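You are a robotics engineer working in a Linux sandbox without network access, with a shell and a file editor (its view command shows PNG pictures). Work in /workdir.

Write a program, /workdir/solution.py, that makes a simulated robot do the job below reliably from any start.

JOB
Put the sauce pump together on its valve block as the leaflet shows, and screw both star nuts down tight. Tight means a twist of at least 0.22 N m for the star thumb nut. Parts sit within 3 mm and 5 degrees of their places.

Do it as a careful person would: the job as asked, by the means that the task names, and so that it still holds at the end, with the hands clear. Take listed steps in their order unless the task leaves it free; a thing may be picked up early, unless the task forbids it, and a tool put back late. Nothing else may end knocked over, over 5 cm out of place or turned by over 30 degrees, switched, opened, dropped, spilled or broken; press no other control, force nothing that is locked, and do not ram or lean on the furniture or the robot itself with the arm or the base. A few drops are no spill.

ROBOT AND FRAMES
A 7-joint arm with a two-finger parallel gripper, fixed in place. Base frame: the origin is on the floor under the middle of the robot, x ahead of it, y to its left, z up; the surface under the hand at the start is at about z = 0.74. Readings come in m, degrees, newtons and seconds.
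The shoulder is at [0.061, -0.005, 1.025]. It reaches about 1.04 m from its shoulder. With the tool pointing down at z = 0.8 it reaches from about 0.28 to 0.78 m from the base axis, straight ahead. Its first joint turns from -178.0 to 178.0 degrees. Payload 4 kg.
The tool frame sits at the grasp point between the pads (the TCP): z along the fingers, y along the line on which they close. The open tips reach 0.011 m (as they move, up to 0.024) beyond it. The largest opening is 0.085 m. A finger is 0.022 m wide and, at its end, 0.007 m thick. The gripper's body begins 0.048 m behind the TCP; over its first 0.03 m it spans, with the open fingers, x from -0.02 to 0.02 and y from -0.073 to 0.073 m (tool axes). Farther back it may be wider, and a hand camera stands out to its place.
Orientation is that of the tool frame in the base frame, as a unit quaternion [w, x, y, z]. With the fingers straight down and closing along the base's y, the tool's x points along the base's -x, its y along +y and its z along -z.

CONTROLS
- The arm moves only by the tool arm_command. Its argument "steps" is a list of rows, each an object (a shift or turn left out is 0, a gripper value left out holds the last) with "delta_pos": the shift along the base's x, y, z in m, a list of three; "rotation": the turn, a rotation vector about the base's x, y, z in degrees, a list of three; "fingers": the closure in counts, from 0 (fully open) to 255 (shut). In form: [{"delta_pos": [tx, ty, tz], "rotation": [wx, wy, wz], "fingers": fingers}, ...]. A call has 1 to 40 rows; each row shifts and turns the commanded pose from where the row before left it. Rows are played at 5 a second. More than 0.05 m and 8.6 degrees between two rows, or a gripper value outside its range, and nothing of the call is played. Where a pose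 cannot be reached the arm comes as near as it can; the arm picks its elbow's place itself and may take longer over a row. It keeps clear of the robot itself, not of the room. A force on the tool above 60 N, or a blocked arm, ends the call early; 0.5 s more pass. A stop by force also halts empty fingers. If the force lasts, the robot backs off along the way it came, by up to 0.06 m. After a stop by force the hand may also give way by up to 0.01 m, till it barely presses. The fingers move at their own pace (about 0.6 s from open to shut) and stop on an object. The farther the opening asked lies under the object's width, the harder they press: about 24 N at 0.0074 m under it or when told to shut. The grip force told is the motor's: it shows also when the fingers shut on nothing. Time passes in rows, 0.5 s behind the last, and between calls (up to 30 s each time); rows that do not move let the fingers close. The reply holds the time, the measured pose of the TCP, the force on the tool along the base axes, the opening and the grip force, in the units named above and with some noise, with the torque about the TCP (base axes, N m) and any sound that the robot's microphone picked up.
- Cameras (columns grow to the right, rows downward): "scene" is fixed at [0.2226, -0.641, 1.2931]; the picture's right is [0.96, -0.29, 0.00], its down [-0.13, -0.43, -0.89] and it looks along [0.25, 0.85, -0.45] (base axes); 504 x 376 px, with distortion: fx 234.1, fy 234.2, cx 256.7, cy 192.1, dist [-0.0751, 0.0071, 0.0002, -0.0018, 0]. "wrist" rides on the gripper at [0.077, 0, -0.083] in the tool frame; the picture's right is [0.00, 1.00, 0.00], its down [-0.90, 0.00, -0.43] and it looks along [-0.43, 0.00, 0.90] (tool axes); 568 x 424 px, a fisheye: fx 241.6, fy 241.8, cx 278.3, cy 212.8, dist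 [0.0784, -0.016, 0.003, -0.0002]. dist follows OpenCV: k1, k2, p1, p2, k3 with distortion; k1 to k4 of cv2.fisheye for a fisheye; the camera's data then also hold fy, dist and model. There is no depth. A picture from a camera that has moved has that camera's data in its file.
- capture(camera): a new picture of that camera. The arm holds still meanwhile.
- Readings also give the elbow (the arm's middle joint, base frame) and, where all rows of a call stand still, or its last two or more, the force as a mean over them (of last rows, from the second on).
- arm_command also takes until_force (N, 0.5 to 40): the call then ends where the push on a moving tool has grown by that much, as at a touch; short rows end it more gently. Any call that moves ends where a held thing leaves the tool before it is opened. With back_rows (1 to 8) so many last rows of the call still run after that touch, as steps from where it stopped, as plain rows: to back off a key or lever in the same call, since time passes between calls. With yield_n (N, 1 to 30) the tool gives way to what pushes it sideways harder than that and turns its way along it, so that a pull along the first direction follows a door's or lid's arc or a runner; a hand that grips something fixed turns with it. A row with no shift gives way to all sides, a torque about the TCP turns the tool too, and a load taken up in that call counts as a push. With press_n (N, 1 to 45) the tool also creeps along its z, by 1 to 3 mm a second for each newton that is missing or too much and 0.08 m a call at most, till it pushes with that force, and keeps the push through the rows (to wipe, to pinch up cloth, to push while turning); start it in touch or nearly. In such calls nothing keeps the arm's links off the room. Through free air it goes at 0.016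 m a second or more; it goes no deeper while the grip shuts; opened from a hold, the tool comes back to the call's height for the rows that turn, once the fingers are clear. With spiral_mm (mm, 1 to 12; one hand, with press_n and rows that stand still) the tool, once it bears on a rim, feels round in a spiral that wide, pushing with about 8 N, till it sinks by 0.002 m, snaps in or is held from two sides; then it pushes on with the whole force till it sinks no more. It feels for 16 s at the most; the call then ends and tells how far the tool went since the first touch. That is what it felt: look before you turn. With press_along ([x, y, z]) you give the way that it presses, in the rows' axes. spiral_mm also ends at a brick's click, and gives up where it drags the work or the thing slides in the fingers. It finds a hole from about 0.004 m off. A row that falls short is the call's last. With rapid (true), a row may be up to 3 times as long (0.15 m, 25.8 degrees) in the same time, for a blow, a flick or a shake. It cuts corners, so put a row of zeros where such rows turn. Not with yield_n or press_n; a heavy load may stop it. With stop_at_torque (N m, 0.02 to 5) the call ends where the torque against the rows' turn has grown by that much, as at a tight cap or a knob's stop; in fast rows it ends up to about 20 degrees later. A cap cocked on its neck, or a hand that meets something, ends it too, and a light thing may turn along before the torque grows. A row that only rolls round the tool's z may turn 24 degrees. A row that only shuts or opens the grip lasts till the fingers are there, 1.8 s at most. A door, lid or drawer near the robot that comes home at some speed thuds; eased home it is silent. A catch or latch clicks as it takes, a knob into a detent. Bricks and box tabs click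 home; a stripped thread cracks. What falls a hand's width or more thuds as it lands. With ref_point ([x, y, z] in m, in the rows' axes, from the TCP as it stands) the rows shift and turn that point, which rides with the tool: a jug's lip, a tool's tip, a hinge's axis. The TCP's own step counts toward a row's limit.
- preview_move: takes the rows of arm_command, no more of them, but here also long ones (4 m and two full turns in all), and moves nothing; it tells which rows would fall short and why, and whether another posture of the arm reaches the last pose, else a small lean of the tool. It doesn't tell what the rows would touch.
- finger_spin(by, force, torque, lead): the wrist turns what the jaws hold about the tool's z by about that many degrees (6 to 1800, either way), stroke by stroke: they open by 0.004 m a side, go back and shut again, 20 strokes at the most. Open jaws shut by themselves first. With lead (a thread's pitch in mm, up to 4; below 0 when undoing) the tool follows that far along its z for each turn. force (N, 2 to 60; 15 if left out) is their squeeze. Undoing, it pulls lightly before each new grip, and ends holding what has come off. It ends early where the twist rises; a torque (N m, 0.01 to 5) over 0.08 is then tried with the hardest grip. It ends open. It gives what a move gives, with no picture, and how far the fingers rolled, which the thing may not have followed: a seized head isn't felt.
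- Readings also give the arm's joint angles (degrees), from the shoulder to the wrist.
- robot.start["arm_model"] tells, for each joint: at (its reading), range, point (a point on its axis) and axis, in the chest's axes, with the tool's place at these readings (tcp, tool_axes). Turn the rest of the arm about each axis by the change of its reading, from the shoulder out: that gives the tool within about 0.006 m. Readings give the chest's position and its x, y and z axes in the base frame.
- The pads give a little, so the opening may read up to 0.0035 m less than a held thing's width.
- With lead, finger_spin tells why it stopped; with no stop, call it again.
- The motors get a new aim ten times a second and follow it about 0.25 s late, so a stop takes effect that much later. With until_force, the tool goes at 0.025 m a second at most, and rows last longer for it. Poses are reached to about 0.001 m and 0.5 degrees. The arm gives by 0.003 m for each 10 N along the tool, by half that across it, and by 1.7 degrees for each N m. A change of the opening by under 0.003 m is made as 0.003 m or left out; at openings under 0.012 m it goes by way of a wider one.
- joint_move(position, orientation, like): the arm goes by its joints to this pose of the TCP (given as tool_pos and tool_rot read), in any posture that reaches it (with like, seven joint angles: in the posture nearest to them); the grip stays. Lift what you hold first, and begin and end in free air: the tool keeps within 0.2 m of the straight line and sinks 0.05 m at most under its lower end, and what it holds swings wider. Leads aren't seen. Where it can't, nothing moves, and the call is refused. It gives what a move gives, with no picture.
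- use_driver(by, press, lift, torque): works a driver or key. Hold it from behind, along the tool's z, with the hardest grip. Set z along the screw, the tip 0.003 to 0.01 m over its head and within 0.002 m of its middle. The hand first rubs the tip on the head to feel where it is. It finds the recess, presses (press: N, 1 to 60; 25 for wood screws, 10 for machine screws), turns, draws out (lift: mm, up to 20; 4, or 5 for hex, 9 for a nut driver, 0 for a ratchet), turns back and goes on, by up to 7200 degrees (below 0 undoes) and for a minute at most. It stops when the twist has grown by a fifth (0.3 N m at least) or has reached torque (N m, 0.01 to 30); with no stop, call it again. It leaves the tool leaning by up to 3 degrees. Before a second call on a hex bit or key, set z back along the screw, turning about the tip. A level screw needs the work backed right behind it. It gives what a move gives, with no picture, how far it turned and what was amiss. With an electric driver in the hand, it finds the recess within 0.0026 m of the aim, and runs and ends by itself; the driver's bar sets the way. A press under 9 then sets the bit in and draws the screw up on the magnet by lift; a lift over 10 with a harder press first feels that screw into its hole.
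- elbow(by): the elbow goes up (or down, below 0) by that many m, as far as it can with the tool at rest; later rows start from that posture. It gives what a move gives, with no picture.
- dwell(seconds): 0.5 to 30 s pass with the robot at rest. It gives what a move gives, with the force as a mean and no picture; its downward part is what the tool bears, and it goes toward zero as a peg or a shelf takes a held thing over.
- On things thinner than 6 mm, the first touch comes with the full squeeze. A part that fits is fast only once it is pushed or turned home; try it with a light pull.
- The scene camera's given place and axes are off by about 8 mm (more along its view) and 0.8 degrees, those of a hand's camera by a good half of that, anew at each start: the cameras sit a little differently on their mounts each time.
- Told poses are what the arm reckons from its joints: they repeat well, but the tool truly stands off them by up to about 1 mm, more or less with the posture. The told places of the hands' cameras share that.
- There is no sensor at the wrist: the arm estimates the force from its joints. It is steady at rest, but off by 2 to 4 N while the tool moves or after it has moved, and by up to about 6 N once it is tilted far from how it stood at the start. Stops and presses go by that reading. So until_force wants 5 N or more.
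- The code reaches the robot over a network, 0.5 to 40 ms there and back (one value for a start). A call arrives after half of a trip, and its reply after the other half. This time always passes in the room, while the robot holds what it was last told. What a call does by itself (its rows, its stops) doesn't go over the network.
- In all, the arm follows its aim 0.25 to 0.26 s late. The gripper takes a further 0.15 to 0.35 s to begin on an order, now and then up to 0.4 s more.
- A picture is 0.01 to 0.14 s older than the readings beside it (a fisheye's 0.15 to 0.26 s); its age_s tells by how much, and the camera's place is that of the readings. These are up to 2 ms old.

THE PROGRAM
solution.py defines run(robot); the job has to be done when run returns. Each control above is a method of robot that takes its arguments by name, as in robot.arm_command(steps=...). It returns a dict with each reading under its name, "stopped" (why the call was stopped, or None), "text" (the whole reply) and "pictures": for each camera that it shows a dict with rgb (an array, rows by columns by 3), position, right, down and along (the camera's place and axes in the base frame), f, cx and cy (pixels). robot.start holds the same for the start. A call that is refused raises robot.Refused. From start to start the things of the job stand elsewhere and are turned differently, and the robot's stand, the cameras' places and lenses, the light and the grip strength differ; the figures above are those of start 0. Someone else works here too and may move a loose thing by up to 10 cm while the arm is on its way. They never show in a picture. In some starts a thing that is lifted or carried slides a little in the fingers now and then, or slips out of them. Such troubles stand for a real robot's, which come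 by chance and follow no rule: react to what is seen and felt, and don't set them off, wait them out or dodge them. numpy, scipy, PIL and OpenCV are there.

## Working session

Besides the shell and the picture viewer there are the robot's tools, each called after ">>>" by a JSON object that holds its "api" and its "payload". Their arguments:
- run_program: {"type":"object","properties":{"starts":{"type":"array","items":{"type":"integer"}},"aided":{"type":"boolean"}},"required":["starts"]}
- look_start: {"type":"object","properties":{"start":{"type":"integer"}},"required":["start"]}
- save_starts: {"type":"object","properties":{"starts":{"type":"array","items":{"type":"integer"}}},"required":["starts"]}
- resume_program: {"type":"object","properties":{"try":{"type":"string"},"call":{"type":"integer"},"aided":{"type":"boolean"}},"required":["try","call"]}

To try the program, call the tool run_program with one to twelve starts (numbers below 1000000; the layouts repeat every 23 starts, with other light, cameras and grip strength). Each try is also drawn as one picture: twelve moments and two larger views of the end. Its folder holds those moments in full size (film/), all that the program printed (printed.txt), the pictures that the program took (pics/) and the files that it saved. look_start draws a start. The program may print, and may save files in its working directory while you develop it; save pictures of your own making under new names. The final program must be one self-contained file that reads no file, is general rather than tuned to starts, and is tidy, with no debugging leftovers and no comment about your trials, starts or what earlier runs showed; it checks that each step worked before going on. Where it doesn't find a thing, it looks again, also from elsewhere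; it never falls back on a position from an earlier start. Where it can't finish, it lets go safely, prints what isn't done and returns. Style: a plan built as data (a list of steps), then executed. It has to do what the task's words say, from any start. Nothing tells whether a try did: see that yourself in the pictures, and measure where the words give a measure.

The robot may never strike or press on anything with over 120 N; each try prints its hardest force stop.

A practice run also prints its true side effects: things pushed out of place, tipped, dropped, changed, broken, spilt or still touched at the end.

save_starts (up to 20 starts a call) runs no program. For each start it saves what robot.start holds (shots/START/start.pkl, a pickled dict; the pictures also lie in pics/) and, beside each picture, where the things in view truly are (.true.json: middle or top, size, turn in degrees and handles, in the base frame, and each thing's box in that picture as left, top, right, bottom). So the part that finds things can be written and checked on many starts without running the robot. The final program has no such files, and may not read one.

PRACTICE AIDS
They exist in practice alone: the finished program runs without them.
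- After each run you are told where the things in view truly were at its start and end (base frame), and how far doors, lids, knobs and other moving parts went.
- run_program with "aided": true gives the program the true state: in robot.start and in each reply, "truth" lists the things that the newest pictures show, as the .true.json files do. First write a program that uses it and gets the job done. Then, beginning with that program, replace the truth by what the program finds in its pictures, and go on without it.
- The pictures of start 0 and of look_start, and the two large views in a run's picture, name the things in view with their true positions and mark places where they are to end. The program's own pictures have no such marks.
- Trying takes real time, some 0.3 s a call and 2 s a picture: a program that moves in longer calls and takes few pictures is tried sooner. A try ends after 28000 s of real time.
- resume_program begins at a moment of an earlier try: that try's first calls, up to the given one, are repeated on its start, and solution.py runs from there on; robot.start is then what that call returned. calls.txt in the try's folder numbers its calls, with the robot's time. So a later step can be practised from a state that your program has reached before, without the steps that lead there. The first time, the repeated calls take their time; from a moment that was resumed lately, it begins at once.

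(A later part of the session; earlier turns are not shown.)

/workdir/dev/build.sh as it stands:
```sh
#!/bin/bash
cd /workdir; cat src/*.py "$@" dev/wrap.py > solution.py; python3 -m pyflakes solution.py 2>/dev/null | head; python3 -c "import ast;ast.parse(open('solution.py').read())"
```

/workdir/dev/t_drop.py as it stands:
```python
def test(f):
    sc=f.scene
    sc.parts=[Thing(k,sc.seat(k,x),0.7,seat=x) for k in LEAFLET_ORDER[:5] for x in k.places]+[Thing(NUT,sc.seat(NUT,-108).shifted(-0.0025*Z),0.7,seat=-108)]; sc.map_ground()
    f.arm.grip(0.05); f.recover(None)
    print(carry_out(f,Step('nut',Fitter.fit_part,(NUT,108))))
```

```bash
cd /workdir && python3 dev/mkres.py runs/026_start82 dev/t_drop.py
```

```text
(no output)
```

>>> {"api": "resume_program", "payload": {"try": "026_start82", "call": 331, "aided": true}}

```text
start 82: the program ran to its end; ended at 669 s after 55 calls; force stops 0; side effects: none; picture: runs/028_start82/film.png
truly, at the start (base frame, m): valve ball middle [0.116, 0.604, 0.751], turned -26.0 degrees; seal ring middle [0.256, 0.63, 0.76], turned 134.0 degrees; pump cylinder middle [0.556, 0.407, 0.775], turned -110.0 degrees; piston middle [0.72, 0.24, 0.792], turned -43.0 degrees; valve ball middle [0.491, 0.503, 0.751], turned -170.0 degrees; seal ring middle [0.308, 0.576, 0.76], turned 134.0 degrees; pump cylinder middle [0.308, 0.736, 0.783], turned 132.0 degrees; piston middle [0.828, 0.206, 0.792], turned 48.0 degrees; valve ball middle [0.338, 0.369, 0.751], turned -66.0 degrees; seal ring middle [0.36, 0.522, 0.76], turned 134.0 degrees; pump cylinder middle [0.402, 0.249, 0.775], turned -53.0 degrees; piston middle [0.722, 0.082, 0.792], turned -38.0 degrees; yoke bar middle [0.81, -0.012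, 0.753], turned -162.0 degrees; star thumb nut middle [0.438, 0.298, 0.75], turned 152.0 degrees; star thumb nut middle [0.473, 0.255, 0.75], turned -47.0 degrees
truly, at the end (base frame, m): pump cylinder middle [0.554, 0.287, 0.833], turned -125.0 degrees; piston middle [0.514, 0.328, 0.842], turned -27.0 degrees; pump cylinder middle [0.472, 0.369, 0.833], turned 27.0 degrees; piston middle [0.473, 0.369, 0.842], turned 93.0 degrees; pump cylinder middle [0.513, 0.328, 0.833], turned -54.0 degrees; piston middle [0.554, 0.287, 0.842], turned -11.0 degrees; yoke bar middle [0.513, 0.329, 0.875], turned -45.0 degrees; star thumb nut middle [0.436, 0.405, 0.897], turned 105.0 degrees; star thumb nut middle [0.589, 0.252, 0.897], turned -29.0 degrees; seal drain board middle [0.317, 0.584, 0.749], turned -46.0 degrees; leaflet middle [0.758, 0.547, 0.873], turned -44.0 degrees
 55 cost 17.8 slant 1 grip 3 open 52
 556.7    watch star thumb nut True 0.60 (0.63) -0.1 0.1 0.2/0.8 -0.1 0.7 | TRUE 0.4 0.4 -0.9 tilt 55 (56)
 556.7 grasp star thumb nut [302.6 393.6 753.9] tilt 56 cost 15.3 slant 8 grip 2 open 52
 560.5    watch star thumb nut True 0.66 (0.63) 0.0 -0.0 0.1/0.4 0.8 -0.1 | TRUE 0.4 0.4 -1.1 tilt 55 (55)
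 567.1    closed 33.6 40.5 off -0.3 0.8 -1.4/-0.0 -0.1 -0.3 |
 567.1    taken 0.68 -0.1 0.2 -1.8/0.1 0.4 -1.1 | TRUE -0.1 -0.8 1.5 tilt 55 (55)
 568.9    hold 0.65 0.0 0.0 -0.3/0.0 0.3 0.0 | 0.73 4.7 0.1 -4.4/-0.2 5.2 0.4 | A TRUE 0.1 -0.6 1.8 tilt 55 (55)
 568.9 aside star thumb nut [ 63. 562. 750.] tilt 0 drop 2.2
 573.6    hold 0.79 2.9 -0.0 -2.6/-0.1 0.4 0.1 | 0.84 2.8 0.1 0.1/-0.1 8.0 0.4 | A TRUE -0.6 -0.1 1.3 tilt 0 (0)
 573.6 aside star thumb nut [ 63. 562. 750.] tilt 0 drop 6.0
 576.5    hold 0.76 0.9 -0.0 -0.8/-0.2 0.5 0.1 | 0.77 1.7 0.0 -1.5/-0.2 3.6 0.2 | A TRUE -4.1 0.1 4.1 tilt 1 (0)
 579.4    stop lag 0.5 stopped in row 7: the force on the tool changed by as much as was asked; the commanded pose now lies on the row's line, as far along as the tool got [-0.4, 1.7, 3.0]
 580.4    stop lag 0.4 stopped in row 3: the force on the tool changed by as much as was asked; the commanded pose now lies on the row's line, as far along as the tool got [-0.1, 2.3, 2.9]
 580.4    down 0.1 -0.1 6.8/0.0 0.1 0.0 |
 598.2 round [ 63. 562. 750.] nut 0.75 tilt 0 lacking 0
 598.2 grasp star thumb nut [ 61.7 561.4 750.1] tilt 0 cost 0.1 slant 0 grip 0 open 47
 600.7    watch star thumb nut True 0.73 (0.75) 0.1 0.2 0.0/0.0 0.0 -0.1 | TRUE 0.1 0.3 -0.1 tilt 0 (0)
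 600.7 grasp star thumb nut [ 61.9 561.7 750.1] tilt 0 cost 0.0 slant 0 grip 0 open 47
 602.3    watch star thumb nut True 0.68 (0.75) 0.3 0.4 0.1/-0.0 0.0 0.0 | TRUE -0.1 -0.1 -0.2 tilt 0 (0)
 606.6    closed 29.1 40.9 off -0.3 -0.4 0.6/-0.3 0.1 -0.3 |
 606.6    taken 0.57 -1.1 0.4 0.4/0.1 0.2 0.1 | TRUE 0.7 -0.1 0.4 tilt 1 (1)
 608.5    hold 0.78 0.1 -0.0 -0.0/0.0 -0.1 -0.0 | 0.78 1.0 -0.0 -1.0/0.0 0.8 -0.0 | A TRUE 0.8 -0.1 0.2 tilt 1 (0)
 608.5 seat star thumb nut cost 0.0 drop 0.0
 612.7    hold 0.79 0.1 -0.0 -0.1/-0.0 0.0 -0.0 | 0.78 0.8 -0.0 -0.8/-0.0 0.7 0.0 | A TRUE 0.3 -0.0 0.3 tilt 0 (0)
 612.7    block -0.1 0.2 0.3/0.0 -0.0 -0.1 | 0.82 509
 617.1    left 1.0 -0.0 -0.0/0.1 0.1 -0.2 | [3.1, 2.4, 5.3] [-0.4, 0.08, 0.07]
 667.7    spin 720.0 None [-0.3  0.5 -0. ] -58.4 open 44
 669.0    sighting 0.73 288 -0.2 -0.1 0.9/-0.0 -0.1 0.2 | TRUE 0.1 -0.2 0.4 tilt 0 (0)
True
```

```bash
cd /workdir && dev/build.sh && python3 dev/final.py /tmp/final.py | tail -3
```

```text
unused arg edges step
undefined set()
1974 lines
```

>>> {"api": "run_program", "payload": {"starts": [83,84,85,86,87,88,89], "aided": true}}

```text
start 83: the program ran to its end; ended at 900 s after 361 calls; force stops 0; side effects: none; picture: runs/029_start83/film.png
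truly, at the start (base frame, m): valve ball middle [0.405, 0.715, 0.751], turned -92.0 degrees; seal ring middle [0.211, 0.557, 0.76], turned 135.0 degrees; pump cylinder middle [0.162, 0.381, 0.775], turned -2.0 degrees; piston middle [0.573, -0.021, 0.784], turned 179.0 degrees; valve ball middle [0.26, 0.32, 0.751], turned 139.0 degrees; seal ring middle [0.264, 0.504, 0.76], turned 135.0 degrees; pump cylinder middle [0.337, 0.332, 0.775], turned 92.0 degrees; piston middle [0.554, 0.189, 0.784], turned 173.0 degrees; valve ball middle [0.308, 0.546, 0.759], turned -96.0 degrees; seal ring middle [0.317, 0.451, 0.76], turned 135.0 degrees; pump cylinder middle [0.542, 0.404, 0.775], turned -94.0 degrees; piston middle [0.595, 0.329, 0.784], turned 116.0 degrees; yoke bar middle [0.797, -0.038, 0.758], turned -90.0 degrees; star thumb nut middle [0.672, 0.315, 0.75], turned -106.0 degrees; star thumb nut middle [0.421, 0.233, 0.75], turned -125.0 degrees; piston drain board middle [0.697, 0.088, 0.75], turned -45.0 degrees
truly, at the end (base frame, m): pump cylinder middle [0.472, 0.37, 0.833], turned -47.0 degrees; piston middle [0.555, 0.287, 0.842], turned -154.0 degrees; pump cylinder middle [0.513, 0.329, 0.833], turned 77.0 degrees; piston middle [0.513, 0.329, 0.842], turned -172.0 degrees; pump cylinder middle [0.555, 0.288, 0.833], turned -124.0 degrees; piston middle [0.473, 0.369, 0.842], turned 130.0 degrees; yoke bar middle [0.513, 0.329, 0.875], turned -45.0 degrees; star thumb nut middle [0.589, 0.252, 0.892], turned -180.0 degrees; star thumb nut middle [0.436, 0.405, 0.892], turned -105.0 degrees; seal drain board middle [0.272, 0.513, 0.749], turned -45.0 degrees; leaflet middle [0.694, 0.573, 0.873], turned -41.0 degrees

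start 84: the program ran to its end; ended at 975 s after 393 calls; force stops 0; side effects: none; picture: runs/029_start84/film.png
truly, at the start (base frame, m): valve ball middle [0.431, 0.158, 0.751], turned -157.0 degrees; seal ring middle [0.591, 0.301, 0.76], turned 89.0 degrees; pump cylinder middle [0.637, 0.07, 0.775], turned 22.0 degrees; piston middle [0.597, -0.041, 0.784], turned -88.0 degrees; valve ball middle [0.459, 0.074, 0.751], turned 4.0 degrees; seal ring middle [0.59, 0.226, 0.76], turned 89.0 degrees; pump cylinder middle [0.552, 0.033, 0.775], turned 106.0 degrees; piston middle [0.756, -0.235, 0.751], turned -67.0 degrees; valve ball middle [0.776, 0.275, 0.751], turned 115.0 degrees; seal ring middle [0.59, 0.151, 0.76], turned 89.0 degrees; pump cylinder middle [0.424, 0.318, 0.775], turned -97.0 degrees; piston middle [0.542, -0.257, 0.792], turned -154.0 degrees; yoke bar middle [0.473, -0.49, 0.758], turned 50.0 degrees; star thumb nut middle [0.46, -0.103, 0.75], turned -68.0 degrees; star thumb nut middle [0.676, -0.477, 0.758], turned -80.0 degrees
truly, at the end (base frame, m): pump cylinder middle [0.646, -0.022, 0.833], turned 9.0 degrees; piston middle [0.644, -0.08, 0.842], turned -88.0 degrees; pump cylinder middle [0.645, -0.08, 0.833], turned 91.0 degrees; piston middle [0.646, -0.022, 0.842], turned -56.0 degrees; pump cylinder middle [0.645, -0.138, 0.833], turned -156.0 degrees; piston middle [0.644, -0.138, 0.842], turned -139.0 degrees; yoke bar middle [0.646, -0.08, 0.875], turned 90.0 degrees; star thumb nut middle [0.645, -0.188, 0.892], turned -156.0 degrees; star thumb nut middle [0.645, 0.028, 0.892], turned -75.0 degrees; seal drain board middle [0.602, 0.226, 0.749], turned -91.0 degrees; leaflet middle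 [0.917, -0.169, 0.873], turned -94.0 degrees

start 85: the program ran to its end; ended at 1291 s after 566 calls; force stops 0; side effects: none; picture: runs/029_start85/film.png
truly, at the start (base frame, m): valve ball middle [0.605, 0.402, 0.751], turned -31.0 degrees; seal ring middle [0.391, 0.596, 0.76], turned 93.0 degrees; pump cylinder middle [0.452, 0.692, 0.759], turned -178.0 degrees; piston middle [0.429, -0.026, 0.792], turned 41.0 degrees; seal ring middle [0.394, 0.521, 0.76], turned 93.0 degrees; pump cylinder middle [0.306, 0.324, 0.775], turned 164.0 degrees; piston middle [0.715, -0.187, 0.784], turned -46.0 degrees; valve ball middle [0.419, 0.274, 0.751], turned 54.0 degrees; seal ring middle [0.398, 0.446, 0.76], turned 93.0 degrees; pump cylinder middle [0.286, 0.553, 0.783], turned -18.0 degrees; piston middle [0.649, 0.092, 0.784], turned -116.0 degrees; yoke bar middle [0.351, 0.153, 0.751], turned -88.0 degrees; star thumb nut middle [0.634, -0.113, 0.75], turned 167.0 degrees; star thumb nut middle [0.278, -0.088, 0.75], turned -98.0 degrees
truly, at the end (base frame, m): pump cylinder middle [0.495, 0.277, 0.833], turned -75.0 degrees; piston middle [0.495, 0.22, 0.842], turned 71.0 degrees; pump cylinder middle [0.495, 0.22, 0.833], turned 133.0 degrees; piston middle [0.495, 0.277, 0.842], turned 14.0 degrees; pump cylinder middle [0.495, 0.161, 0.833], turned -60.0 degrees; piston middle [0.495, 0.161, 0.842], turned -102.0 degrees; yoke bar middle [0.495, 0.22, 0.875], turned -90.0 degrees; star thumb nut middle [0.495, 0.112, 0.892], turned 176.0 degrees; star thumb nut middle [0.495, 0.328, 0.892], turned -29.0 degrees; seal drain board middle [0.406, 0.521, 0.749], turned -87.0 degrees; leaflet middle [0.792, 0.182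, 0.873], turned -89.0 degrees

start 86: the program ran to its end; ended at 885 s after 353 calls; force stops 0; side effects: none; picture: runs/029_start86/film.png
truly, at the start (base frame, m): valve ball middle [0.392, 0.534, 0.751], turned -170.0 degrees; seal ring middle [0.569, 0.459, 0.76], turned 87.0 degrees; pump cylinder middle [0.393, 0.389, 0.759], turned 87.0 degrees; piston middle [0.6, -0.088, 0.792], turned -119.0 degrees; valve ball middle [0.675, 0.581, 0.751], turned -37.0 degrees; seal ring middle [0.566, 0.384, 0.76], turned 87.0 degrees; pump cylinder middle [0.499, 0.616, 0.775], turned -145.0 degrees; piston middle [0.439, -0.024, 0.784], turned 170.0 degrees; valve ball middle [0.381, 0.055, 0.751], turned 132.0 degrees; seal ring middle [0.562, 0.309, 0.76], turned 87.0 degrees; pump cylinder middle [0.391, 0.478, 0.775], turned -59.0 degrees; piston middle [0.655, -0.034, 0.784], turned 90.0 degrees; yoke bar middle [0.602, -0.303, 0.765], turned -82.0 degrees; star thumb nut middle [0.441, -0.128, 0.75], turned -164.0 degrees; star thumb nut middle [0.496, 0.068, 0.75], turned 52.0 degrees; piston drain board middle [0.632, -0.212, 0.75], turned -83.0 degrees
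truly, at the end (base frame, m): pump cylinder middle [0.595, 0.179, 0.833], turned -118.0 degrees; piston middle [0.596, 0.062, 0.842], turned -104.0 degrees; pump cylinder middle [0.595, 0.12, 0.833], turned 140.0 degrees; piston middle [0.595, 0.179, 0.842], turned -176.0 degrees; pump cylinder middle [0.596, 0.062, 0.833], turned -104.0 degrees; piston middle [0.595, 0.12, 0.842], turned 105.0 degrees; yoke bar middle [0.595, 0.119, 0.875], turned -90.0 degrees; star thumb nut middle [0.595, 0.012, 0.892], turned 142.0 degrees; star thumb nut middle [0.595, 0.228, 0.892], turned 60.0 degrees; seal drain board middle [0.578, 0.384, 0.749], turned -93.0 degrees; leaflet middle [0.881, 0.236, 0.873], turned -84.0 degrees

start 87: the program ran to its end; ended at 862 s after 359 calls; force stops 0; side effects: none; picture: runs/029_start87/film.png
truly, at the start (base frame, m): valve ball middle [0.321, 0.282, 0.751], turned -121.0 degrees; seal ring middle [0.493, 0.445, 0.76], turned 90.0 degrees; pump cylinder middle [0.459, 0.139, 0.775], turned 52.0 degrees; piston middle [0.472, 0.032, 0.784], turned -89.0 degrees; valve ball middle [0.315, 0.12, 0.751], turned -66.0 degrees; seal ring middle [0.493, 0.37, 0.76], turned 90.0 degrees; pump cylinder middle [0.557, 0.328, 0.783], turned -139.0 degrees; piston middle [0.553, -0.406, 0.784], turned -6.0 degrees; valve ball middle [0.315, 0.398, 0.751], turned 70.0 degrees; seal ring middle [0.493, 0.295, 0.76], turned 90.0 degrees; pump cylinder middle [0.524, 0.529, 0.775], turned -80.0 degrees; piston middle [0.405, -0.408, 0.784], turned -100.0 degrees; yoke bar middle [0.49, -0.23, 0.765], turned -90.0 degrees; star thumb nut middle [0.327, -0.075, 0.75], turned -157.0 degrees; star thumb nut middle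 [0.318, -0.161, 0.75], turned -126.0 degrees; leaflet middle [0.813, 0.18, 0.873], turned -81.0 degrees
truly, at the end (base frame, m): pump cylinder middle [0.545, 0.071, 0.833], turned 36.0 degrees; piston middle [0.545, 0.129, 0.842], turned -89.0 degrees; pump cylinder middle [0.545, 0.013, 0.833], turned -169.0 degrees; piston middle [0.545, 0.071, 0.842], turned 40.0 degrees; pump cylinder middle [0.545, 0.129, 0.833], turned -125.0 degrees; piston middle [0.545, 0.014, 0.842], turned -54.0 degrees; yoke bar middle [0.545, 0.07, 0.875], turned -90.0 degrees; star thumb nut middle [0.545, 0.178, 0.892], turned -164.0 degrees; star thumb nut middle [0.545, -0.038, 0.892], turned -177.0 degrees; leaflet middle [0.813, 0.18, 0.873], turned -81.0 degrees; seal drain board middle [0.505, 0.37, 0.749], turned -90.0 degrees

start 88: the program ran to its end; ended at 868 s after 343 calls; force stops 0; side effects: none; picture: runs/029_start88/film.png
truly, at the start (base frame, m): valve ball middle [0.575, 0.265, 0.751], turned -83.0 degrees; seal ring middle [0.503, 0.626, 0.76], turned 79.0 degrees; pump cylinder middle [0.302, 0.327, 0.775], turned -131.0 degrees; piston middle [0.425, -0.273, 0.784], turned -13.0 degrees; valve ball middle [0.611, 0.55, 0.759], turned -71.0 degrees; seal ring middle [0.489, 0.552, 0.76], turned 79.0 degrees; pump cylinder middle [0.287, 0.454, 0.775], turned -144.0 degrees; piston middle [0.358, -0.075, 0.792], turned 86.0 degrees; valve ball middle [0.553, 0.517, 0.759], turned 134.0 degrees; seal ring middle [0.476, 0.478, 0.76], turned 79.0 degrees; pump cylinder middle [0.388, 0.311, 0.775], turned 120.0 degrees; piston middle [0.59, 0.104, 0.784], turned 148.0 degrees; yoke bar middle [0.377, 0.035, 0.76], turned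 166.0 degrees; star thumb nut middle [0.344, 0.249, 0.75], turned -167.0 degrees; star thumb nut middle [0.341, -0.178, 0.758], turned -88.0 degrees
truly, at the end (base frame, m): pump cylinder middle [0.495, 0.279, 0.833], turned -162.0 degrees; piston middle [0.495, 0.163, 0.842], turned 47.0 degrees; pump cylinder middle [0.495, 0.163, 0.833], turned 172.0 degrees; piston middle [0.495, 0.279, 0.843], turned 132.0 degrees; pump cylinder middle [0.495, 0.221, 0.833], turned 106.0 degrees; piston middle [0.495, 0.222, 0.842], turned 163.0 degrees; yoke bar middle [0.495, 0.221, 0.875], turned 90.0 degrees; star thumb nut middle [0.495, 0.112, 0.892], turned 91.0 degrees; star thumb nut middle [0.495, 0.328, 0.892], turned 5.0 degrees; seal drain board middle [0.501, 0.55, 0.749], turned -101.0 degrees; leaflet middle [0.774, 0.136, 0.873], turned -93.0 degrees

start 89: the program ran to its end; ended at 925 s after 372 calls; force stops 0; side effects: none; picture: runs/029_start89/film.png
truly, at the start (base frame, m): valve ball middle [0.409, 0.441, 0.751], turned -125.0 degrees; seal ring middle [0.543, 0.545, 0.76], turned 90.0 degrees; pump cylinder middle [0.438, 0.245, 0.775], turned -147.0 degrees; piston middle [0.452, 0.101, 0.784], turned 171.0 degrees; valve ball middle [0.76, 0.606, 0.751], turned -38.0 degrees; seal ring middle [0.543, 0.47, 0.76], turned 90.0 degrees; pump cylinder middle [0.704, 0.205, 0.775], turned -27.0 degrees; piston middle [0.494, 0.153, 0.784], turned -82.0 degrees; valve ball middle [0.799, 0.54, 0.751], turned -142.0 degrees; seal ring middle [0.543, 0.395, 0.76], turned 90.0 degrees; pump cylinder middle [0.754, 0.295, 0.775], turned 35.0 degrees; piston middle [0.372, -0.077, 0.784], turned -128.0 degrees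; yoke bar middle [0.73, -0.049, 0.747], turned -84.0 degrees; star thumb nut middle [0.73, -0.291, 0.75], turned 26.0 degrees; star thumb nut middle [0.389, 0.053, 0.75], turned -94.0 degrees
truly, at the end (base frame, m): pump cylinder middle [0.595, 0.112, 0.833], turned -149.0 degrees; piston middle [0.595, 0.171, 0.842], turned 168.0 degrees; pump cylinder middle [0.595, 0.171, 0.833], turned -27.0 degrees; piston middle [0.595, 0.113, 0.842], turned -98.0 degrees; pump cylinder middle [0.595, 0.229, 0.833], turned 64.0 degrees; piston middle [0.595, 0.229, 0.843], turned -83.0 degrees; yoke bar middle [0.595, 0.17, 0.875], turned 90.0 degrees; star thumb nut middle [0.595, 0.278, 0.892], turned 123.0 degrees; star thumb nut middle [0.595, 0.062, 0.892], turned -170.0 degrees; seal drain board middle [0.555, 0.47, 0.749], turned -90.0 degrees; leaflet middle [0.911, 0.051, 0.873], turned -91.0 degrees
```

```bash
cd /workdir; python3 dev/sumlog.py '029_start*' 5 | grep -v "aside\|real\|put together"; echo; python3 dev/sumlog.py '029_start85' 40
```

```text
== 029_start83
   ring 147.4 stop lag 0.0 stopped in row 4: the held thing left the tool; the commanded pose is now the measured one [-0.1, -0.2, -2.9]
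   fit the seal ring at -58: the seal ring left the fingers
   ring 163.1 round [210.8 556.5 804.9] ring 0.88 tilt 0 ring 0.91 tilt 0 cylinder 0.74
   yoke 390.5 hold 0.92 -0.2 -0.0 1.5/3.9 0.3 0.5 | 0.92 -0.2 -0.0 1.5/3.9 0.3 0.5 | A TRUE -0.8 -0.7 1.0 tilt 4 (0)
== 029_start84
   piston 325.1 hold 0.76 0.0 -0.0 0.0/0.0 0.7 0.2 | 0.80 0.1 -0.0 4.5/0.0 5.9 0.1 | A TRUE 0.9 -0.1 2.1 tilt 99 (94)
   piston 331.1 hold 0.66 0.3 0.0 1.3/0.0 0.4 0.1 | 0.75 1.0 -0.0 9.2/0.1 9.9 0.3 | A TRUE 1.3 -0.7 7.2 tilt 98 (90)
   piston 352.5 round [530. 416. 755.2] piston 0.75 tilt 99 lacking 0
== 029_start85
   ring 166.7 sighting 0.48 315 -0.4 0.7 -0.1/0.0 -0.0 -0.0 | TRUE -0.0 3.8 7.4 tilt 24 (0)
   ring 170.7 tamped [ 0.1 -0.5 0.4]
   cylinder 211.8 hold 0.68 -0.1 -0.0 2.8/-0.0 -0.2 -0.0 | 0.71 5.9 0.1 -0.9/-0.3 4.0 0.0 | A TRUE -0.1 -1.7 2.8 tilt 0 (0)
   piston 334.7 hold 0.39 0.0 0.0 -1.9/-0.1 0.2 -0.0 | 0.46 1.4 0.0 0.1/0.1 1.2 -0.0 | A TRUE 1.7 0.3 -0.7 tilt 0 (1)
== 029_start86
   ball 72.0 hold 0.79 -0.0 -0.1 0.2/-0.0 0.0 0.0 | 0.80 -0.6 -0.1 0.9/-0.0 0.0 0.0 | A TRUE 2.7 -1.0 -0.4 tilt 1 (0)
   ball 110.0 hold 0.83 -1.7 -0.0 2.8/-0.0 0.0 0.0 | 0.83 -1.7 -0.0 2.7/-0.0 0.0 0.0 | A TRUE 1.1 -0.8 1.2 tilt 1 (32)
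   ball 114.6 hold 0.81 0.0 0.0 -0.2/-0.0 0.0 0.0 | 0.81 0.0 0.0 -0.3/-0.0 0.0 0.0 | A TRUE 3.2 -1.1 -2.4 tilt 32 (0)
   cylinder 232.5 sighting 0.44 465 0.7 0.1 -0.2/-0.7 -0.5 0.0 | TRUE 0.6 1.5 -0.0 tilt 0 (0)
== 029_start87
== 029_start88
== 029_start89
   yoke 346.8 hold 0.92 -0.3 0.0 2.9/0.3 0.2 0.0 | 0.92 -0.3 0.0 2.8/0.2 0.2 -0.0 | A TRUE -0.1 -0.2 3.0 tilt 0 (0)
   yoke 355.1 left 0.4 0.3 4.8/0.0 0.1 0.0 | [0.1, 1.1, -2.6] [-
   yoke 372.3 spiral -0.1 -0.5 4.5/-0.2 0.1 0.8 | None
   yoke 390.5 spiral 0.0 0.8 3.7/0.0 0.3 1.4 | None
   yoke 399.3 hold 0.92 -1.0 0.1 4.1/-0.5 -0.9 0.5 | 0.93 -1.3 0.1 4.1/-0.6 -0.7 0.4 | A TRUE -1.3 0.1 3.8 tilt 1 (0)
hold ball 0.37/0.77/0.83; hold cylinder 0.48/0.69/0.82; hold nut 0.49/0.72/0.82; hold piston 0.39/0.81/0.86; hold ring 0.75/0.84/0.93; hold yoke 0.91/0.93/0.96; left cylinder -1.00/-0.60/0.60; left nut -0.60/0.20/1.10; left piston -2.10/-0.80/1.10; left yoke -0.80/-0.15/4.80; sight ball 0.65/0.69/0.73; sight cylinder 0.44/0.64/0.70; sight nut -0.01/0.73/0.77; sight piston 0.46/0.57/0.71; sight ring 0.48/0.90/0.94; sight yoke 0.85/0.88/0.91

== 029_start85
   ring 166.7 sighting 0.48 315 -0.4 0.7 -0.1/0.0 -0.0 -0.0 | TRUE -0.0 3.8 7.4 tilt 24 (0)
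   ring 170.7 tamped [ 0.1 -0.5 0.4]
   cylinder 211.8 hold 0.68 -0.1 -0.0 2.8/-0.0 -0.2 -0.0 | 0.71 5.9 0.1 -0.9/-0.3 4.0 0.0 | A TRUE -0.1 -1.7 2.8 tilt 0 (0)
   cylinder 260.8 aside pump cylinder [ 624. -274. 775.] tilt 0 drop 0.3
   piston 334.7 hold 0.39 0.0 0.0 -1.9/-0.1 0.2 -0.0 | 0.46 1.4 0.0 0.1/0.1 1.2 -0.0 | A TRUE 1.7 0.3 -0.7 tilt 0 (1)
   yoke 396.3 left -0.5 -0.2 3.7/0.2 0.1 -0.2 | [-0.6, 1.1, -1.2
   yoke 405.8 stop lag 0.0 stopped in row 2: it sank and bears again, or is held from two sides; the commanded pose is now the measured one [-1.3, -0.6, 0
   yoke 405.8 spiral -0.2 0.8 -0.5/-1.6 0.7 0.3 | stopped in row 2: it sank and bear
   nut 420.8 stop lag 0.0 stopped in row 6: the held thing left the tool; the commanded pose is now the measured one [0.4, -0.1, -0.8]
   fit the star thumb nut at -108: the star thumb nut left the fingers
   nut 438.4 round [ 635. -112.5 799.4] nut 0.75 tilt 180 lacking 0
   nut 452.5 aside star thumb nut [612. 222. 750.] tilt 0 drop 0.0
   nut 457.3 stop lag 0.0 stopped in row 21: the held thing left the tool; the commanded pose is now the measured one [0.6, 0.0, 1.7]
   fit the star thumb nut at -108: the star thumb nut left the fingers
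   nut 472.6 round [614.2 226.2 845.5] nut 0.67 tilt 180 lacking 0
   nut 495.9 aside star thumb nut [628. 114. 754.7] tilt 90 drop 3.0
   nut 525.8 round [628. 114. 754.7] nut 0.67 tilt 180 nut 0.59 tilt 90 lacking 0
   nut 553.3 aside star thumb nut [ 676. -114. 750.] tilt 0 drop 1.5
   nut 577.0 stop lag 0.0 stopped in row 7: the held thing left the tool; the commanded pose is now the measured one [1.0, 0.2, 1.1]
   fit the star thumb nut at -108: the star thumb nut left the fingers
   nut 593.8 round [639.8 -30.1 942.6] lacking 1
   nut 610.7 sighting 0.10 468 0.0 -0.5 7.0/0.1 -0.1 26.3 | TRUE 53.1 36.9 -149.0 tilt 180 (0)
   nut 610.7 sighting -0.01 744 0.2 0.1 3.0/-0.0 -0.0 18.1 | TRUE 52.9 -179.1 -149.2 tilt 180 (0)
   nut 610.7 round [496.1 220.3 740.1] nut 0.67 tilt 180 lacking 1
   nut 667.6 round [ 695. -238.8 755.4] nut 0.61 tilt 89 lacking 0
   nut 697.8 aside star thumb nut [ 668. -150. 750.] tilt 0 drop 0.0
   fit the star thumb nut at 108: no star thumb nut lay so that the hand could take it
   nut 808.9 sighting 0.01 536 -0.4 0.1 6.2/-0.1 -0.1 58.6 | TRUE 67.9 -90.1 -149.2 tilt 180 (0)
   nut 808.9 round [568.1 257.3 750. ] nut 0.75 tilt 180 lacking 0
   nut 822.6 aside star thumb nut [ 624. -274. 754.7] tilt 90 drop 3.3
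   nut 850.8 round [ 624. -274. 754.7] nut 0.60 tilt 89 lacking 0
   nut 877.0 aside star thumb nut [ 624. -274. 750.] tilt 0 drop 2.5
   The pump is put together and both nuts are tight.
   real 1295 cpu 140
hold ball 0.71/0.74/0.82; hold cylinder 0.48/0.69/0.76; hold nut 0.53/0.68/0.78; hold piston 0.39/0.82/0.83; hold ring 0.76/0.84/0.90; hold yoke 0.91/0.93/0.94; left cylinder -0.90/-0.80/-0.30; left nut -0.60/-0.40/-0.20; left piston -1.40/-0.80/-0.70; left yoke 3.70/3.70/3.70; sight ball 0.67/0.68/0.68; sight cylinder 0.63/0.66/0.70; sight nut -0.01/0.73/0.76; sight piston 0.63/0.65/0.69; sight ring 0.48/0.89/0.91; sight yoke 0.88/0.88/0.88
```

```bash
cd /workdir && awk '($1>405 && $1<600) || ($1>790 && $1<812) || $1 ~ /fit|Not/' runs/029_start85/log.txt | cut -c1-150 | grep -v "block\|stop lag 0.[1-9]" | head -70
```

```text
 405.8    stop lag 0.0 stopped in row 2: it sank and bears again, or is held from two sides; the commanded pose is now the measured one [-1.3, -0.6, 0
 405.8    spiral -0.2 0.8 -0.5/-1.6 0.7 0.3 | stopped in row 2: it sank and bears again, or is held from two sides; the commanded pose is now the meas
 406.5    left -0.6
 409.3    sighting 0.88 861 -0.1 -0.0 -0.6/0.3 -0.0 0.1 | TRUE -1.0 -0.1 -0.1 tilt 0 (0)
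 409.3 grasp star thumb nut [ 635.3 -113.2  750. ] tilt 0 cost 0.1 slant 0 grip 0 open 47
 413.0    watch star thumb nut True 0.78 (0.72) -0.0 0.3 0.0/0.0 -0.0 0.2 | TRUE -1.2 -0.2 -0.0 tilt 0 (0)
 413.0 grasp star thumb nut [ 635.2 -112.8  750. ] tilt 0 cost 0.0 slant 0 grip 0 open 47
 414.6    watch star thumb nut True 0.70 (0.72) -0.1 0.5 0.0/0.0 0.0 0.1 | TRUE -1.1 -0.7 -0.0 tilt 0 (0)
 419.1    closed 28.9 31.8 off 0.3 0.2 -1.0/0.2 0.1 0.3 |
 419.1    taken 0.60 0.2 0.3 -1.2/0.0 -0.1 0.2 | TRUE 1.4 0.1 0.2 tilt 1 (0)
 420.8    stop lag 0.0 stopped in row 6: the held thing left the tool; the commanded pose is now the measured one [0.4, -0.1, -0.8]
 438.4 round [ 635.  -112.5  799.4] nut 0.75 tilt 180 lacking 0
 438.4 grasp star thumb nut [279.  -88.2 750. ] tilt 0 cost 14.7 slant 16 grip 0 open 47
 443.6    watch star thumb nut True 0.76 (0.67) 0.1 -0.3 0.0/0.0 -0.0 0.5 | TRUE -1.2 0.5 0.0 tilt 0 (0)
 443.6 grasp star thumb nut [279.2 -88.5 750. ] tilt 0 cost 14.3 slant 16 grip 0 open 47
 445.8    watch star thumb nut True 0.76 (0.67) -0.4 -0.1 0.0/0.0 -0.0 0.3 | TRUE -0.7 0.5 -0.0 tilt 0 (0)
 450.8    closed 29.3 31.7 off -0.5 0.2 -0.0/0.2 -0.2 0.2 |
 450.8    taken 0.52 0.1 0.3 -0.2/-0.1 0.4 0.5 | TRUE -0.6 -0.3 0.4 tilt 1 (1)
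 452.5    hold 0.78 -0.0 -0.0 -0.1/-0.0 -0.3 0.0 | 0.78 0.2 0.0 -0.4/-0.0 -0.5 -0.0 | A TRUE 0.7 -0.1 0.4 tilt 1 (1)
 452.5 aside star thumb nut [612. 222. 750.] tilt 0 drop 0.0
 457.3    stop lag 0.0 stopped in row 21: the held thing left the tool; the commanded pose is now the measured one [0.6, 0.0, 1.7]
 472.6 round [614.2 226.2 845.5] nut 0.67 tilt 180 lacking 0
 472.6 grasp star thumb nut [622.7 -74.6 750.1] tilt 180 cost 40.8 slant 32 grip 4 open 52
 486.4    watch star thumb nut True 0.67 (0.75) 0.1 0.0 0.0/-0.0 0.0 0.2 | TRUE -0.8 -0.4 -0.1 tilt 180 (180)
 486.4 grasp star thumb nut [622.8 -74.6 750.1] tilt 180 cost 40.9 slant 32 grip 4 open 52
 489.1    watch star thumb nut True 0.59 (0.75) 0.1 0.1 0.1/-0.0 0.0 -0.6 | TRUE -0.8 -0.5 -0.1 tilt 180 (180)
 494.2    closed 33.5 31.9 off 0.0 -0.7 -0.0/0.4 0.1 0.0 |
 494.2    taken 0.57 -0.8 0.4 0.2/-0.0 0.6 -0.8 | TRUE 1.1 0.4 -0.3 tilt 180 (180)
 495.9    hold 0.53 0.0 0.0 -0.1/-0.0 0.2 0.0 | 0.53 0.5 0.0 -0.7/-0.0 1.1 -0.0 | A TRUE 1.2 0.1 -0.3 tilt 180 (180)
 495.9 aside star thumb nut [628.  114.  754.7] tilt 90 drop 3.0
 504.2    hold 0.57 0.1 0.0 -0.1/0.1 0.2 -0.1 | 0.58 0.4 0.0 -0.4/0.1 0.8 -0.0 | A TRUE 1.3 -0.6 -0.4 tilt 90 (90)
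 507.1    stop lag 1.2 stopped in row 6: the force on the tool changed by as much as was asked; the commanded pose now lies on the row's line, as far 
 508.1    stop lag 1.3 stopped in row 2: the force on the tool changed by as much as was asked; the commanded pose now lies on the row's line, as far 
 508.1    down -0.2 -0.1 2.1/0.2 -0.1 0.2 |
 525.8 round [628.  114.  754.7] nut 0.67 tilt 180 nut 0.59 tilt 90 lacking 0
 525.8 grasp star thumb nut [628.5 113.6 755.4] tilt 90 cost 17.1 slant 32 grip 2 open 52
 535.5    watch star thumb nut True 0.70 (0.59) 0.0 -0.0 -0.1/-0.3 0.4 0.1 | TRUE -1.5 0.4 -0.3 tilt 90 (90)
 535.5 grasp star thumb nut [628.5 113.6 755.3] tilt 90 cost 17.1 slant 32 grip 2 open 52
 542.1    watch star thumb nut True 0.68 (0.59) 0.0 -0.0 0.1/-0.3 0.5 0.0 | TRUE -1.5 0.4 -0.4 tilt 90 (90)
 551.5    closed 33.5 32.1 off -0.4 -0.7 0.0/0.2 0.1 0.1 |
 551.5    taken 0.54 0.7 0.3 -0.6/0.1 0.1 -0.0 | TRUE 0.4 -0.4 0.3 tilt 90 (90)
 553.3    hold 0.67 -0.0 0.0 -0.1/0.0 -0.1 0.0 | 0.67 0.1 0.0 -0.3/0.0 -0.4 0.0 | A TRUE 0.5 -1.6 0.6 tilt 90 (90)
 553.3 aside star thumb nut [ 676. -114.  750.] tilt 0 drop 1.5
 558.9    hold 0.75 0.1 0.1 -0.1/0.0 0.1 0.0 | 0.75 0.1 0.1 -0.1/0.0 0.2 0.0 | A TRUE -0.1 -1.2 0.4 tilt 0 (0)
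 561.6    stop lag 1.0 stopped in row 5: the force on the tool changed by as much as was asked; the commanded pose now lies on the row's line, as far 
 561.6    down -0.1 0.5 0.7/0.1 -0.1 0.1 |
 564.2 grasp star thumb nut [ 676. -114.  750.] tilt 0 cost 0.2 slant 0 grip 0 open 47
 567.3    watch star thumb nut True 0.77 (0.59) 0.4 0.5 0.0/-0.0 -0.0 0.0 | TRUE -1.4 1.5 -0.0 tilt 0 (0)
 567.3 grasp star thumb nut [ 676.4 -113.5  750. ] tilt 0 cost 0.0 slant 0 grip 0 open 47
 568.9    watch star thumb nut True 0.70 (0.59) -0.1 0.1 0.0/0.0 0.0 -0.1 | TRUE -1.3 1.4 -0.0 tilt 0 (0)
 573.2    closed 29.3 32.0 off -0.1 -1.2 0.3/0.2 0.1 0.1 |
 573.2    taken 0.59 0.6 0.3 0.1/-0.0 -0.3 0.8 | TRUE 1.9 -0.5 0.3 tilt 1 (0)
 575.0    hold 0.71 0.1 -0.0 -0.0/-0.0 -0.1 0.0 | 0.71 0.5 0.0 -0.6/-0.0 0.1 0.0 | A TRUE 1.3 -0.7 0.4 tilt 1 (0)
 575.0 seat star thumb nut cost 0.0 drop 0.0
 577.0    stop lag 0.0 stopped in row 7: the held thing left the tool; the commanded pose is now the measured one [1.0, 0.2, 1.1]
 593.8 round [639.8 -30.1 942.6]  lacking 1
 808.9    sighting 0.01 536 -0.4 0.1 6.2/-0.1 -0.1 58.6 | TRUE 67.9 -90.1 -149.2 tilt 180 (0)
 808.9 round [568.1 257.3 750. ] nut 0.75 tilt 180 lacking 0
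 808.9 grasp star thumb nut [564.9 238.2 750. ] tilt 180 cost 41.8 slant 32 grip 4 open 52
```

>>> {"api": "run_program", "payload": {"starts": [90,91,92,93,94,95,96], "aided": true}}

```text
start 90: the program ran to its end; ended at 1012 s after 379 calls; force stops 0; side effects: none; picture: runs/030_start90/film.png
truly, at the start (base frame, m): valve ball middle [0.459, 0.032, 0.751], turned -125.0 degrees; seal ring middle [0.52, 0.319, 0.76], turned 86.0 degrees; pump cylinder middle [0.571, 0.452, 0.775], turned 102.0 degrees; piston middle [0.67, -0.05, 0.784], turned 99.0 degrees; valve ball middle [0.786, 0.183, 0.751], turned 69.0 degrees; seal ring middle [0.515, 0.244, 0.76], turned 86.0 degrees; pump cylinder middle [0.688, 0.439, 0.775], turned -167.0 degrees; piston middle [0.528, -0.408, 0.792], turned 52.0 degrees; valve ball middle [0.412, 0.274, 0.759], turned 119.0 degrees; seal ring middle [0.51, 0.17, 0.76], turned 86.0 degrees; pump cylinder middle [0.389, 0.044, 0.775], turned -112.0 degrees; piston middle [0.542, -0.071, 0.784], turned -176.0 degrees; yoke bar middle [0.623, -0.409, 0.763], turned 84.0 degrees; star thumb nut middle [0.486, -0.042, 0.75], turned -54.0 degrees; star thumb nut middle [0.735, -0.496, 0.758], turned 33.0 degrees
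truly, at the end (base frame, m): pump cylinder middle [0.595, -0.088, 0.833], turned 58.0 degrees; piston middle [0.594, -0.03, 0.842], turned 100.0 degrees; pump cylinder middle [0.595, 0.028, 0.833], turned 87.0 degrees; piston middle [0.595, -0.089, 0.842], turned 79.0 degrees; pump cylinder middle [0.594, -0.03, 0.833], turned -156.0 degrees; piston middle [0.595, 0.029, 0.842], turned -161.0 degrees; yoke bar middle [0.595, -0.03, 0.875], turned 90.0 degrees; star thumb nut middle [0.595, -0.138, 0.892], turned -131.0 degrees; star thumb nut middle [0.595, 0.078, 0.892], turned 31.0 degrees; seal drain board middle [0.527, 0.244, 0.749], turned -94.0 degrees; leaflet middle [0.91, -0.069, 0.873], turned -90.0 degrees

start 91: the program ran to its end; ended at 982 s after 397 calls; force stops 0; side effects: none; picture: runs/030_start91/film.png
truly, at the start (base frame, m): valve ball middle [0.502, 0.356, 0.751], turned -135.0 degrees; seal ring middle [0.543, 0.645, 0.76], turned 90.0 degrees; pump cylinder middle [0.408, 0.373, 0.775], turned -64.0 degrees; piston middle [0.63, -0.197, 0.784], turned 179.0 degrees; valve ball middle [0.542, 0.423, 0.751], turned -2.0 degrees; seal ring middle [0.543, 0.57, 0.76], turned 90.0 degrees; pump cylinder middle [0.508, 0.749, 0.775], turned -60.0 degrees; piston middle [0.395, -0.043, 0.784], turned -45.0 degrees; valve ball middle [0.735, 0.595, 0.751], turned -117.0 degrees; seal ring middle [0.543, 0.495, 0.76], turned 90.0 degrees; pump cylinder middle [0.698, 0.192, 0.775], turned -14.0 degrees; piston middle [0.571, -0.028, 0.792], turned -110.0 degrees; yoke bar middle [0.486, 0.195, 0.752], turned -51.0 degrees; star thumb nut middle [0.526, -0.174, 0.755], turned -164.0 degrees; star thumb nut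 middle [0.488, -0.035, 0.758], turned -91.0 degrees
truly, at the end (base frame, m): pump cylinder middle [0.595, 0.212, 0.833], turned -95.0 degrees; piston middle [0.595, 0.271, 0.842], turned -136.0 degrees; pump cylinder middle [0.595, 0.329, 0.833], turned -165.0 degrees; piston middle [0.596, 0.33, 0.842], turned 0.0 degrees; pump cylinder middle [0.595, 0.271, 0.833], turned -1.0 degrees; piston middle [0.596, 0.213, 0.842], turned -80.0 degrees; yoke bar middle [0.596, 0.27, 0.875], turned -90.0 degrees; star thumb nut middle [0.595, 0.378, 0.892], turned -116.0 degrees; star thumb nut middle [0.595, 0.162, 0.892], turned -154.0 degrees; seal drain board middle [0.555, 0.57, 0.749], turned -90.0 degrees; leaflet middle [0.908, 0.174, 0.873], turned -84.0 degrees

start 92: the program ran to its end; ended at 854 s after 337 calls; force stops 0; side effects: none; picture: runs/030_start92/film.png
truly, at the start (base frame, m): valve ball middle [0.419, 0.414, 0.751], turned 83.0 degrees; seal ring middle [0.621, 0.507, 0.76], turned 87.0 degrees; pump cylinder middle [0.429, 0.256, 0.775], turned -104.0 degrees; piston middle [0.481, 0.0, 0.784], turned 176.0 degrees; valve ball middle [0.494, 0.343, 0.759], turned 117.0 degrees; seal ring middle [0.616, 0.432, 0.76], turned 87.0 degrees; pump cylinder middle [0.515, 0.204, 0.775], turned -122.0 degrees; piston middle [0.531, 0.077, 0.784], turned -159.0 degrees; valve ball middle [0.757, 0.164, 0.751], turned 42.0 degrees; seal ring middle [0.612, 0.357, 0.76], turned 87.0 degrees; pump cylinder middle [0.746, 0.242, 0.775], turned 21.0 degrees; piston middle [0.813, -0.115, 0.784], turned -96.0 degrees; yoke bar middle [0.527, -0.19, 0.765], turned -88.0 degrees; star thumb nut middle [0.729, -0.055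, 0.75], turned 40.0 degrees; star thumb nut middle [0.431, -0.32, 0.758], turned -137.0 degrees
truly, at the end (base frame, m): pump cylinder middle [0.645, 0.119, 0.833], turned -135.0 degrees; piston middle [0.646, 0.119, 0.842], turned -169.0 degrees; pump cylinder middle [0.645, 0.061, 0.833], turned -165.0 degrees; piston middle [0.646, 0.061, 0.842], turned -159.0 degrees; pump cylinder middle [0.645, 0.178, 0.833], turned -39.0 degrees; piston middle [0.645, 0.178, 0.842], turned -67.0 degrees; yoke bar middle [0.646, 0.12, 0.875], turned -90.0 degrees; star thumb nut middle [0.645, 0.228, 0.892], turned 65.0 degrees; star thumb nut middle [0.645, 0.012, 0.892], turned -171.0 degrees; seal drain board middle [0.628, 0.431, 0.749], turned -93.0 degrees; leaflet middle [0.965, 0.041, 0.873], turned -90.0 degrees

start 93: the program ran to its end; ended at 877 s after 341 calls; force stops 0; side effects: none; picture: runs/030_start93/film.png
truly, at the start (base frame, m): valve ball middle [0.393, 0.704, 0.751], turned -42.0 degrees; seal ring middle [0.211, 0.557, 0.76], turned 135.0 degrees; pump cylinder middle [0.329, 0.279, 0.775], turned -136.0 degrees; piston middle [0.472, 0.061, 0.784], turned -47.0 degrees; seal ring middle [0.264, 0.504, 0.76], turned 135.0 degrees; pump cylinder middle [0.261, 0.265, 0.775], turned 141.0 degrees; piston middle [0.44, 0.231, 0.784], turned -177.0 degrees; valve ball middle [0.083, 0.471, 0.751], turned -45.0 degrees; seal ring middle [0.317, 0.451, 0.76], turned 135.0 degrees; pump cylinder middle [0.436, 0.132, 0.775], turned 127.0 degrees; piston middle [0.825, 0.141, 0.792], turned 143.0 degrees; yoke bar middle [0.82, 0.002, 0.755], turned -170.0 degrees; star thumb nut middle [0.694, 0.207, 0.758],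 turned -124.0 degrees; star thumb nut middle [0.566, 0.007, 0.75], turned -13.0 degrees
truly, at the end (base frame, m): pump cylinder middle [0.513, 0.328, 0.833], turned -150.0 degrees; piston middle [0.513, 0.327, 0.842], turned -17.0 degrees; pump cylinder middle [0.472, 0.37, 0.833], turned 81.0 degrees; piston middle [0.554, 0.287, 0.842], turned 168.0 degrees; pump cylinder middle [0.554, 0.287, 0.833], turned 142.0 degrees; piston middle [0.471, 0.369, 0.842], turned 173.0 degrees; yoke bar middle [0.513, 0.329, 0.875], turned -45.0 degrees; star thumb nut middle [0.436, 0.405, 0.892], turned -84.0 degrees; star thumb nut middle [0.589, 0.252, 0.892], turned -65.0 degrees; seal drain board middle [0.272, 0.513, 0.749], turned -45.0 degrees; leaflet middle [0.65, 0.594, 0.873], turned -33.0 degrees

start 94: the program ran to its end; ended at 919 s after 388 calls; force stops 0; side effects: none; picture: runs/030_start94/film.png
truly, at the start (base frame, m): valve ball middle [0.484, 0.168, 0.751], turned -87.0 degrees; seal ring middle [0.524, 0.521, 0.76], turned 92.0 degrees; pump cylinder middle [0.439, 0.229, 0.775], turned 9.0 degrees; piston middle [0.725, 0.148, 0.784], turned 76.0 degrees; valve ball middle [0.371, 0.391, 0.751], turned 122.0 degrees; seal ring middle [0.526, 0.446, 0.76], turned 92.0 degrees; pump cylinder middle [0.694, 0.256, 0.775], turned -91.0 degrees; piston middle [0.442, 0.091, 0.784], turned -27.0 degrees; valve ball middle [0.42, 0.53, 0.759], turned -137.0 degrees; seal ring middle [0.528, 0.371, 0.76], turned 92.0 degrees; pump cylinder middle [0.673, 0.073, 0.775], turned 72.0 degrees; piston middle [0.703, -0.023, 0.784], turned -39.0 degrees; yoke bar middle [0.584, -0.227, 0.765], turned 91.0 degrees; star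 thumb nut middle [0.434, 0.017, 0.75], turned 119.0 degrees; star thumb nut middle [0.846, -0.169, 0.75], turned 106.0 degrees; seal drain board middle [0.538, 0.447, 0.749], turned -88.0 degrees
truly, at the end (base frame, m): pump cylinder middle [0.595, 0.063, 0.833], turned -24.0 degrees; piston middle [0.595, 0.179, 0.843], turned 91.0 degrees; pump cylinder middle [0.595, 0.121, 0.833], turned -109.0 degrees; piston middle [0.595, 0.063, 0.842], turned -26.0 degrees; pump cylinder middle [0.595, 0.179, 0.833], turned 57.0 degrees; piston middle [0.595, 0.121, 0.842], turned -11.0 degrees; yoke bar middle [0.595, 0.12, 0.875], turned 90.0 degrees; star thumb nut middle [0.595, 0.012, 0.892], turned 46.0 degrees; star thumb nut middle [0.595, 0.228, 0.892], turned 121.0 degrees; seal drain board middle [0.538, 0.447, 0.749], turned -88.0 degrees; leaflet middle [0.889, 0.129, 0.873], turned -80.0 degrees

start 95: the program ran to its end; ended at 901 s after 375 calls; force stops 0; side effects: none; picture: runs/030_start95/film.png
truly, at the start (base frame, m): valve ball middle [0.373, 0.362, 0.751], turned -48.0 degrees; seal ring middle [0.443, 0.595, 0.76], turned 90.0 degrees; pump cylinder middle [0.669, 0.402, 0.775], turned -129.0 degrees; piston middle [0.57, 0.264, 0.784], turned 85.0 degrees; valve ball middle [0.305, 0.522, 0.751], turned 71.0 degrees; seal ring middle [0.443, 0.52, 0.76], turned 90.0 degrees; pump cylinder middle [0.347, 0.299, 0.775], turned 144.0 degrees; piston middle [0.619, 0.231, 0.784], turned -174.0 degrees; valve ball middle [0.286, 0.29, 0.751], turned -159.0 degrees; seal ring middle [0.443, 0.445, 0.76], turned 90.0 degrees; pump cylinder middle [0.378, 0.212, 0.775], turned 120.0 degrees; piston middle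 [0.269, 0.002, 0.784], turned -113.0 degrees; yoke bar middle [0.598, -0.166, 0.762], turned -1.0 degrees; star thumb nut middle [0.446, 0.248, 0.75], turned 30.0 degrees; star thumb nut middle [0.339, 0.017, 0.758], turned -60.0 degrees; seal drain board middle [0.455, 0.52, 0.749], turned -90.0 degrees
truly, at the end (base frame, m): pump cylinder middle [0.496, 0.279, 0.833], turned -83.0 degrees; piston middle [0.496, 0.221, 0.842], turned 85.0 degrees; pump cylinder middle [0.495, 0.163, 0.833], turned 114.0 degrees; piston middle [0.495, 0.163, 0.842], turned -172.0 degrees; pump cylinder middle [0.495, 0.221, 0.833], turned 121.0 degrees; piston middle [0.496, 0.279, 0.842], turned -83.0 degrees; yoke bar middle [0.495, 0.22, 0.875], turned 90.0 degrees; star thumb nut middle [0.495, 0.328, 0.892], turned -30.0 degrees; star thumb nut middle [0.495, 0.112, 0.892], turned -121.0 degrees; seal drain board middle [0.455, 0.52, 0.749], turned -90.0 degrees; leaflet middle [0.787, 0.142, 0.873], turned -91.0 degrees

start 96: the program ran to its end; ended at 975 s after 377 calls; force stops 0; side effects: none; picture: runs/030_start96/film.png
truly, at the start (base frame, m): valve ball middle [0.365, 0.495, 0.751], turned 92.0 degrees; seal ring middle [0.621, 0.541, 0.76], turned 68.0 degrees; pump cylinder middle [0.739, 0.227, 0.775], turned -58.0 degrees; piston middle [0.392, -0.168, 0.751], turned -100.0 degrees; valve ball middle [0.381, 0.324, 0.751], turned -108.0 degrees; seal ring middle [0.593, 0.471, 0.76], turned 68.0 degrees; pump cylinder middle [0.495, 0.156, 0.775], turned -67.0 degrees; piston middle [0.719, -0.171, 0.792], turned 128.0 degrees; valve ball middle [0.455, 0.215, 0.751], turned -111.0 degrees; seal ring middle [0.564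, 0.402, 0.76], turned 68.0 degrees; pump cylinder middle [0.502, 0.04, 0.775], turned -133.0 degrees; piston middle [0.408, -0.023, 0.784], turned -19.0 degrees; yoke bar middle [0.624, -0.058, 0.751], turned 171.0 degrees; star thumb nut middle [0.62, -0.245, 0.758], turned 172.0 degrees; star thumb nut middle [0.437, 0.131, 0.75], turned 83.0 degrees; piston drain board middle [0.601, -0.21, 0.75], turned -100.0 degrees
truly, at the end (base frame, m): pump cylinder middle [0.596, 0.178, 0.833], turned -104.0 degrees; piston middle [0.597, 0.178, 0.843], turned 62.0 degrees; pump cylinder middle [0.595, 0.061, 0.833], turned -110.0 degrees; piston middle [0.595, 0.119, 0.842], turned 158.0 degrees; pump cylinder middle [0.595, 0.12, 0.833], turned -147.0 degrees; piston middle [0.596, 0.061, 0.842], turned -19.0 degrees; yoke bar middle [0.596, 0.12, 0.875], turned 90.0 degrees; star thumb nut middle [0.595, 0.012, 0.892], turned 115.0 degrees; star thumb nut middle [0.595, 0.228, 0.892], turned 121.0 degrees; seal drain board middle [0.604, 0.467, 0.749], turned -112.0 degrees; leaflet middle [0.909, 0.13, 0.873], turned -87.0 degrees
```

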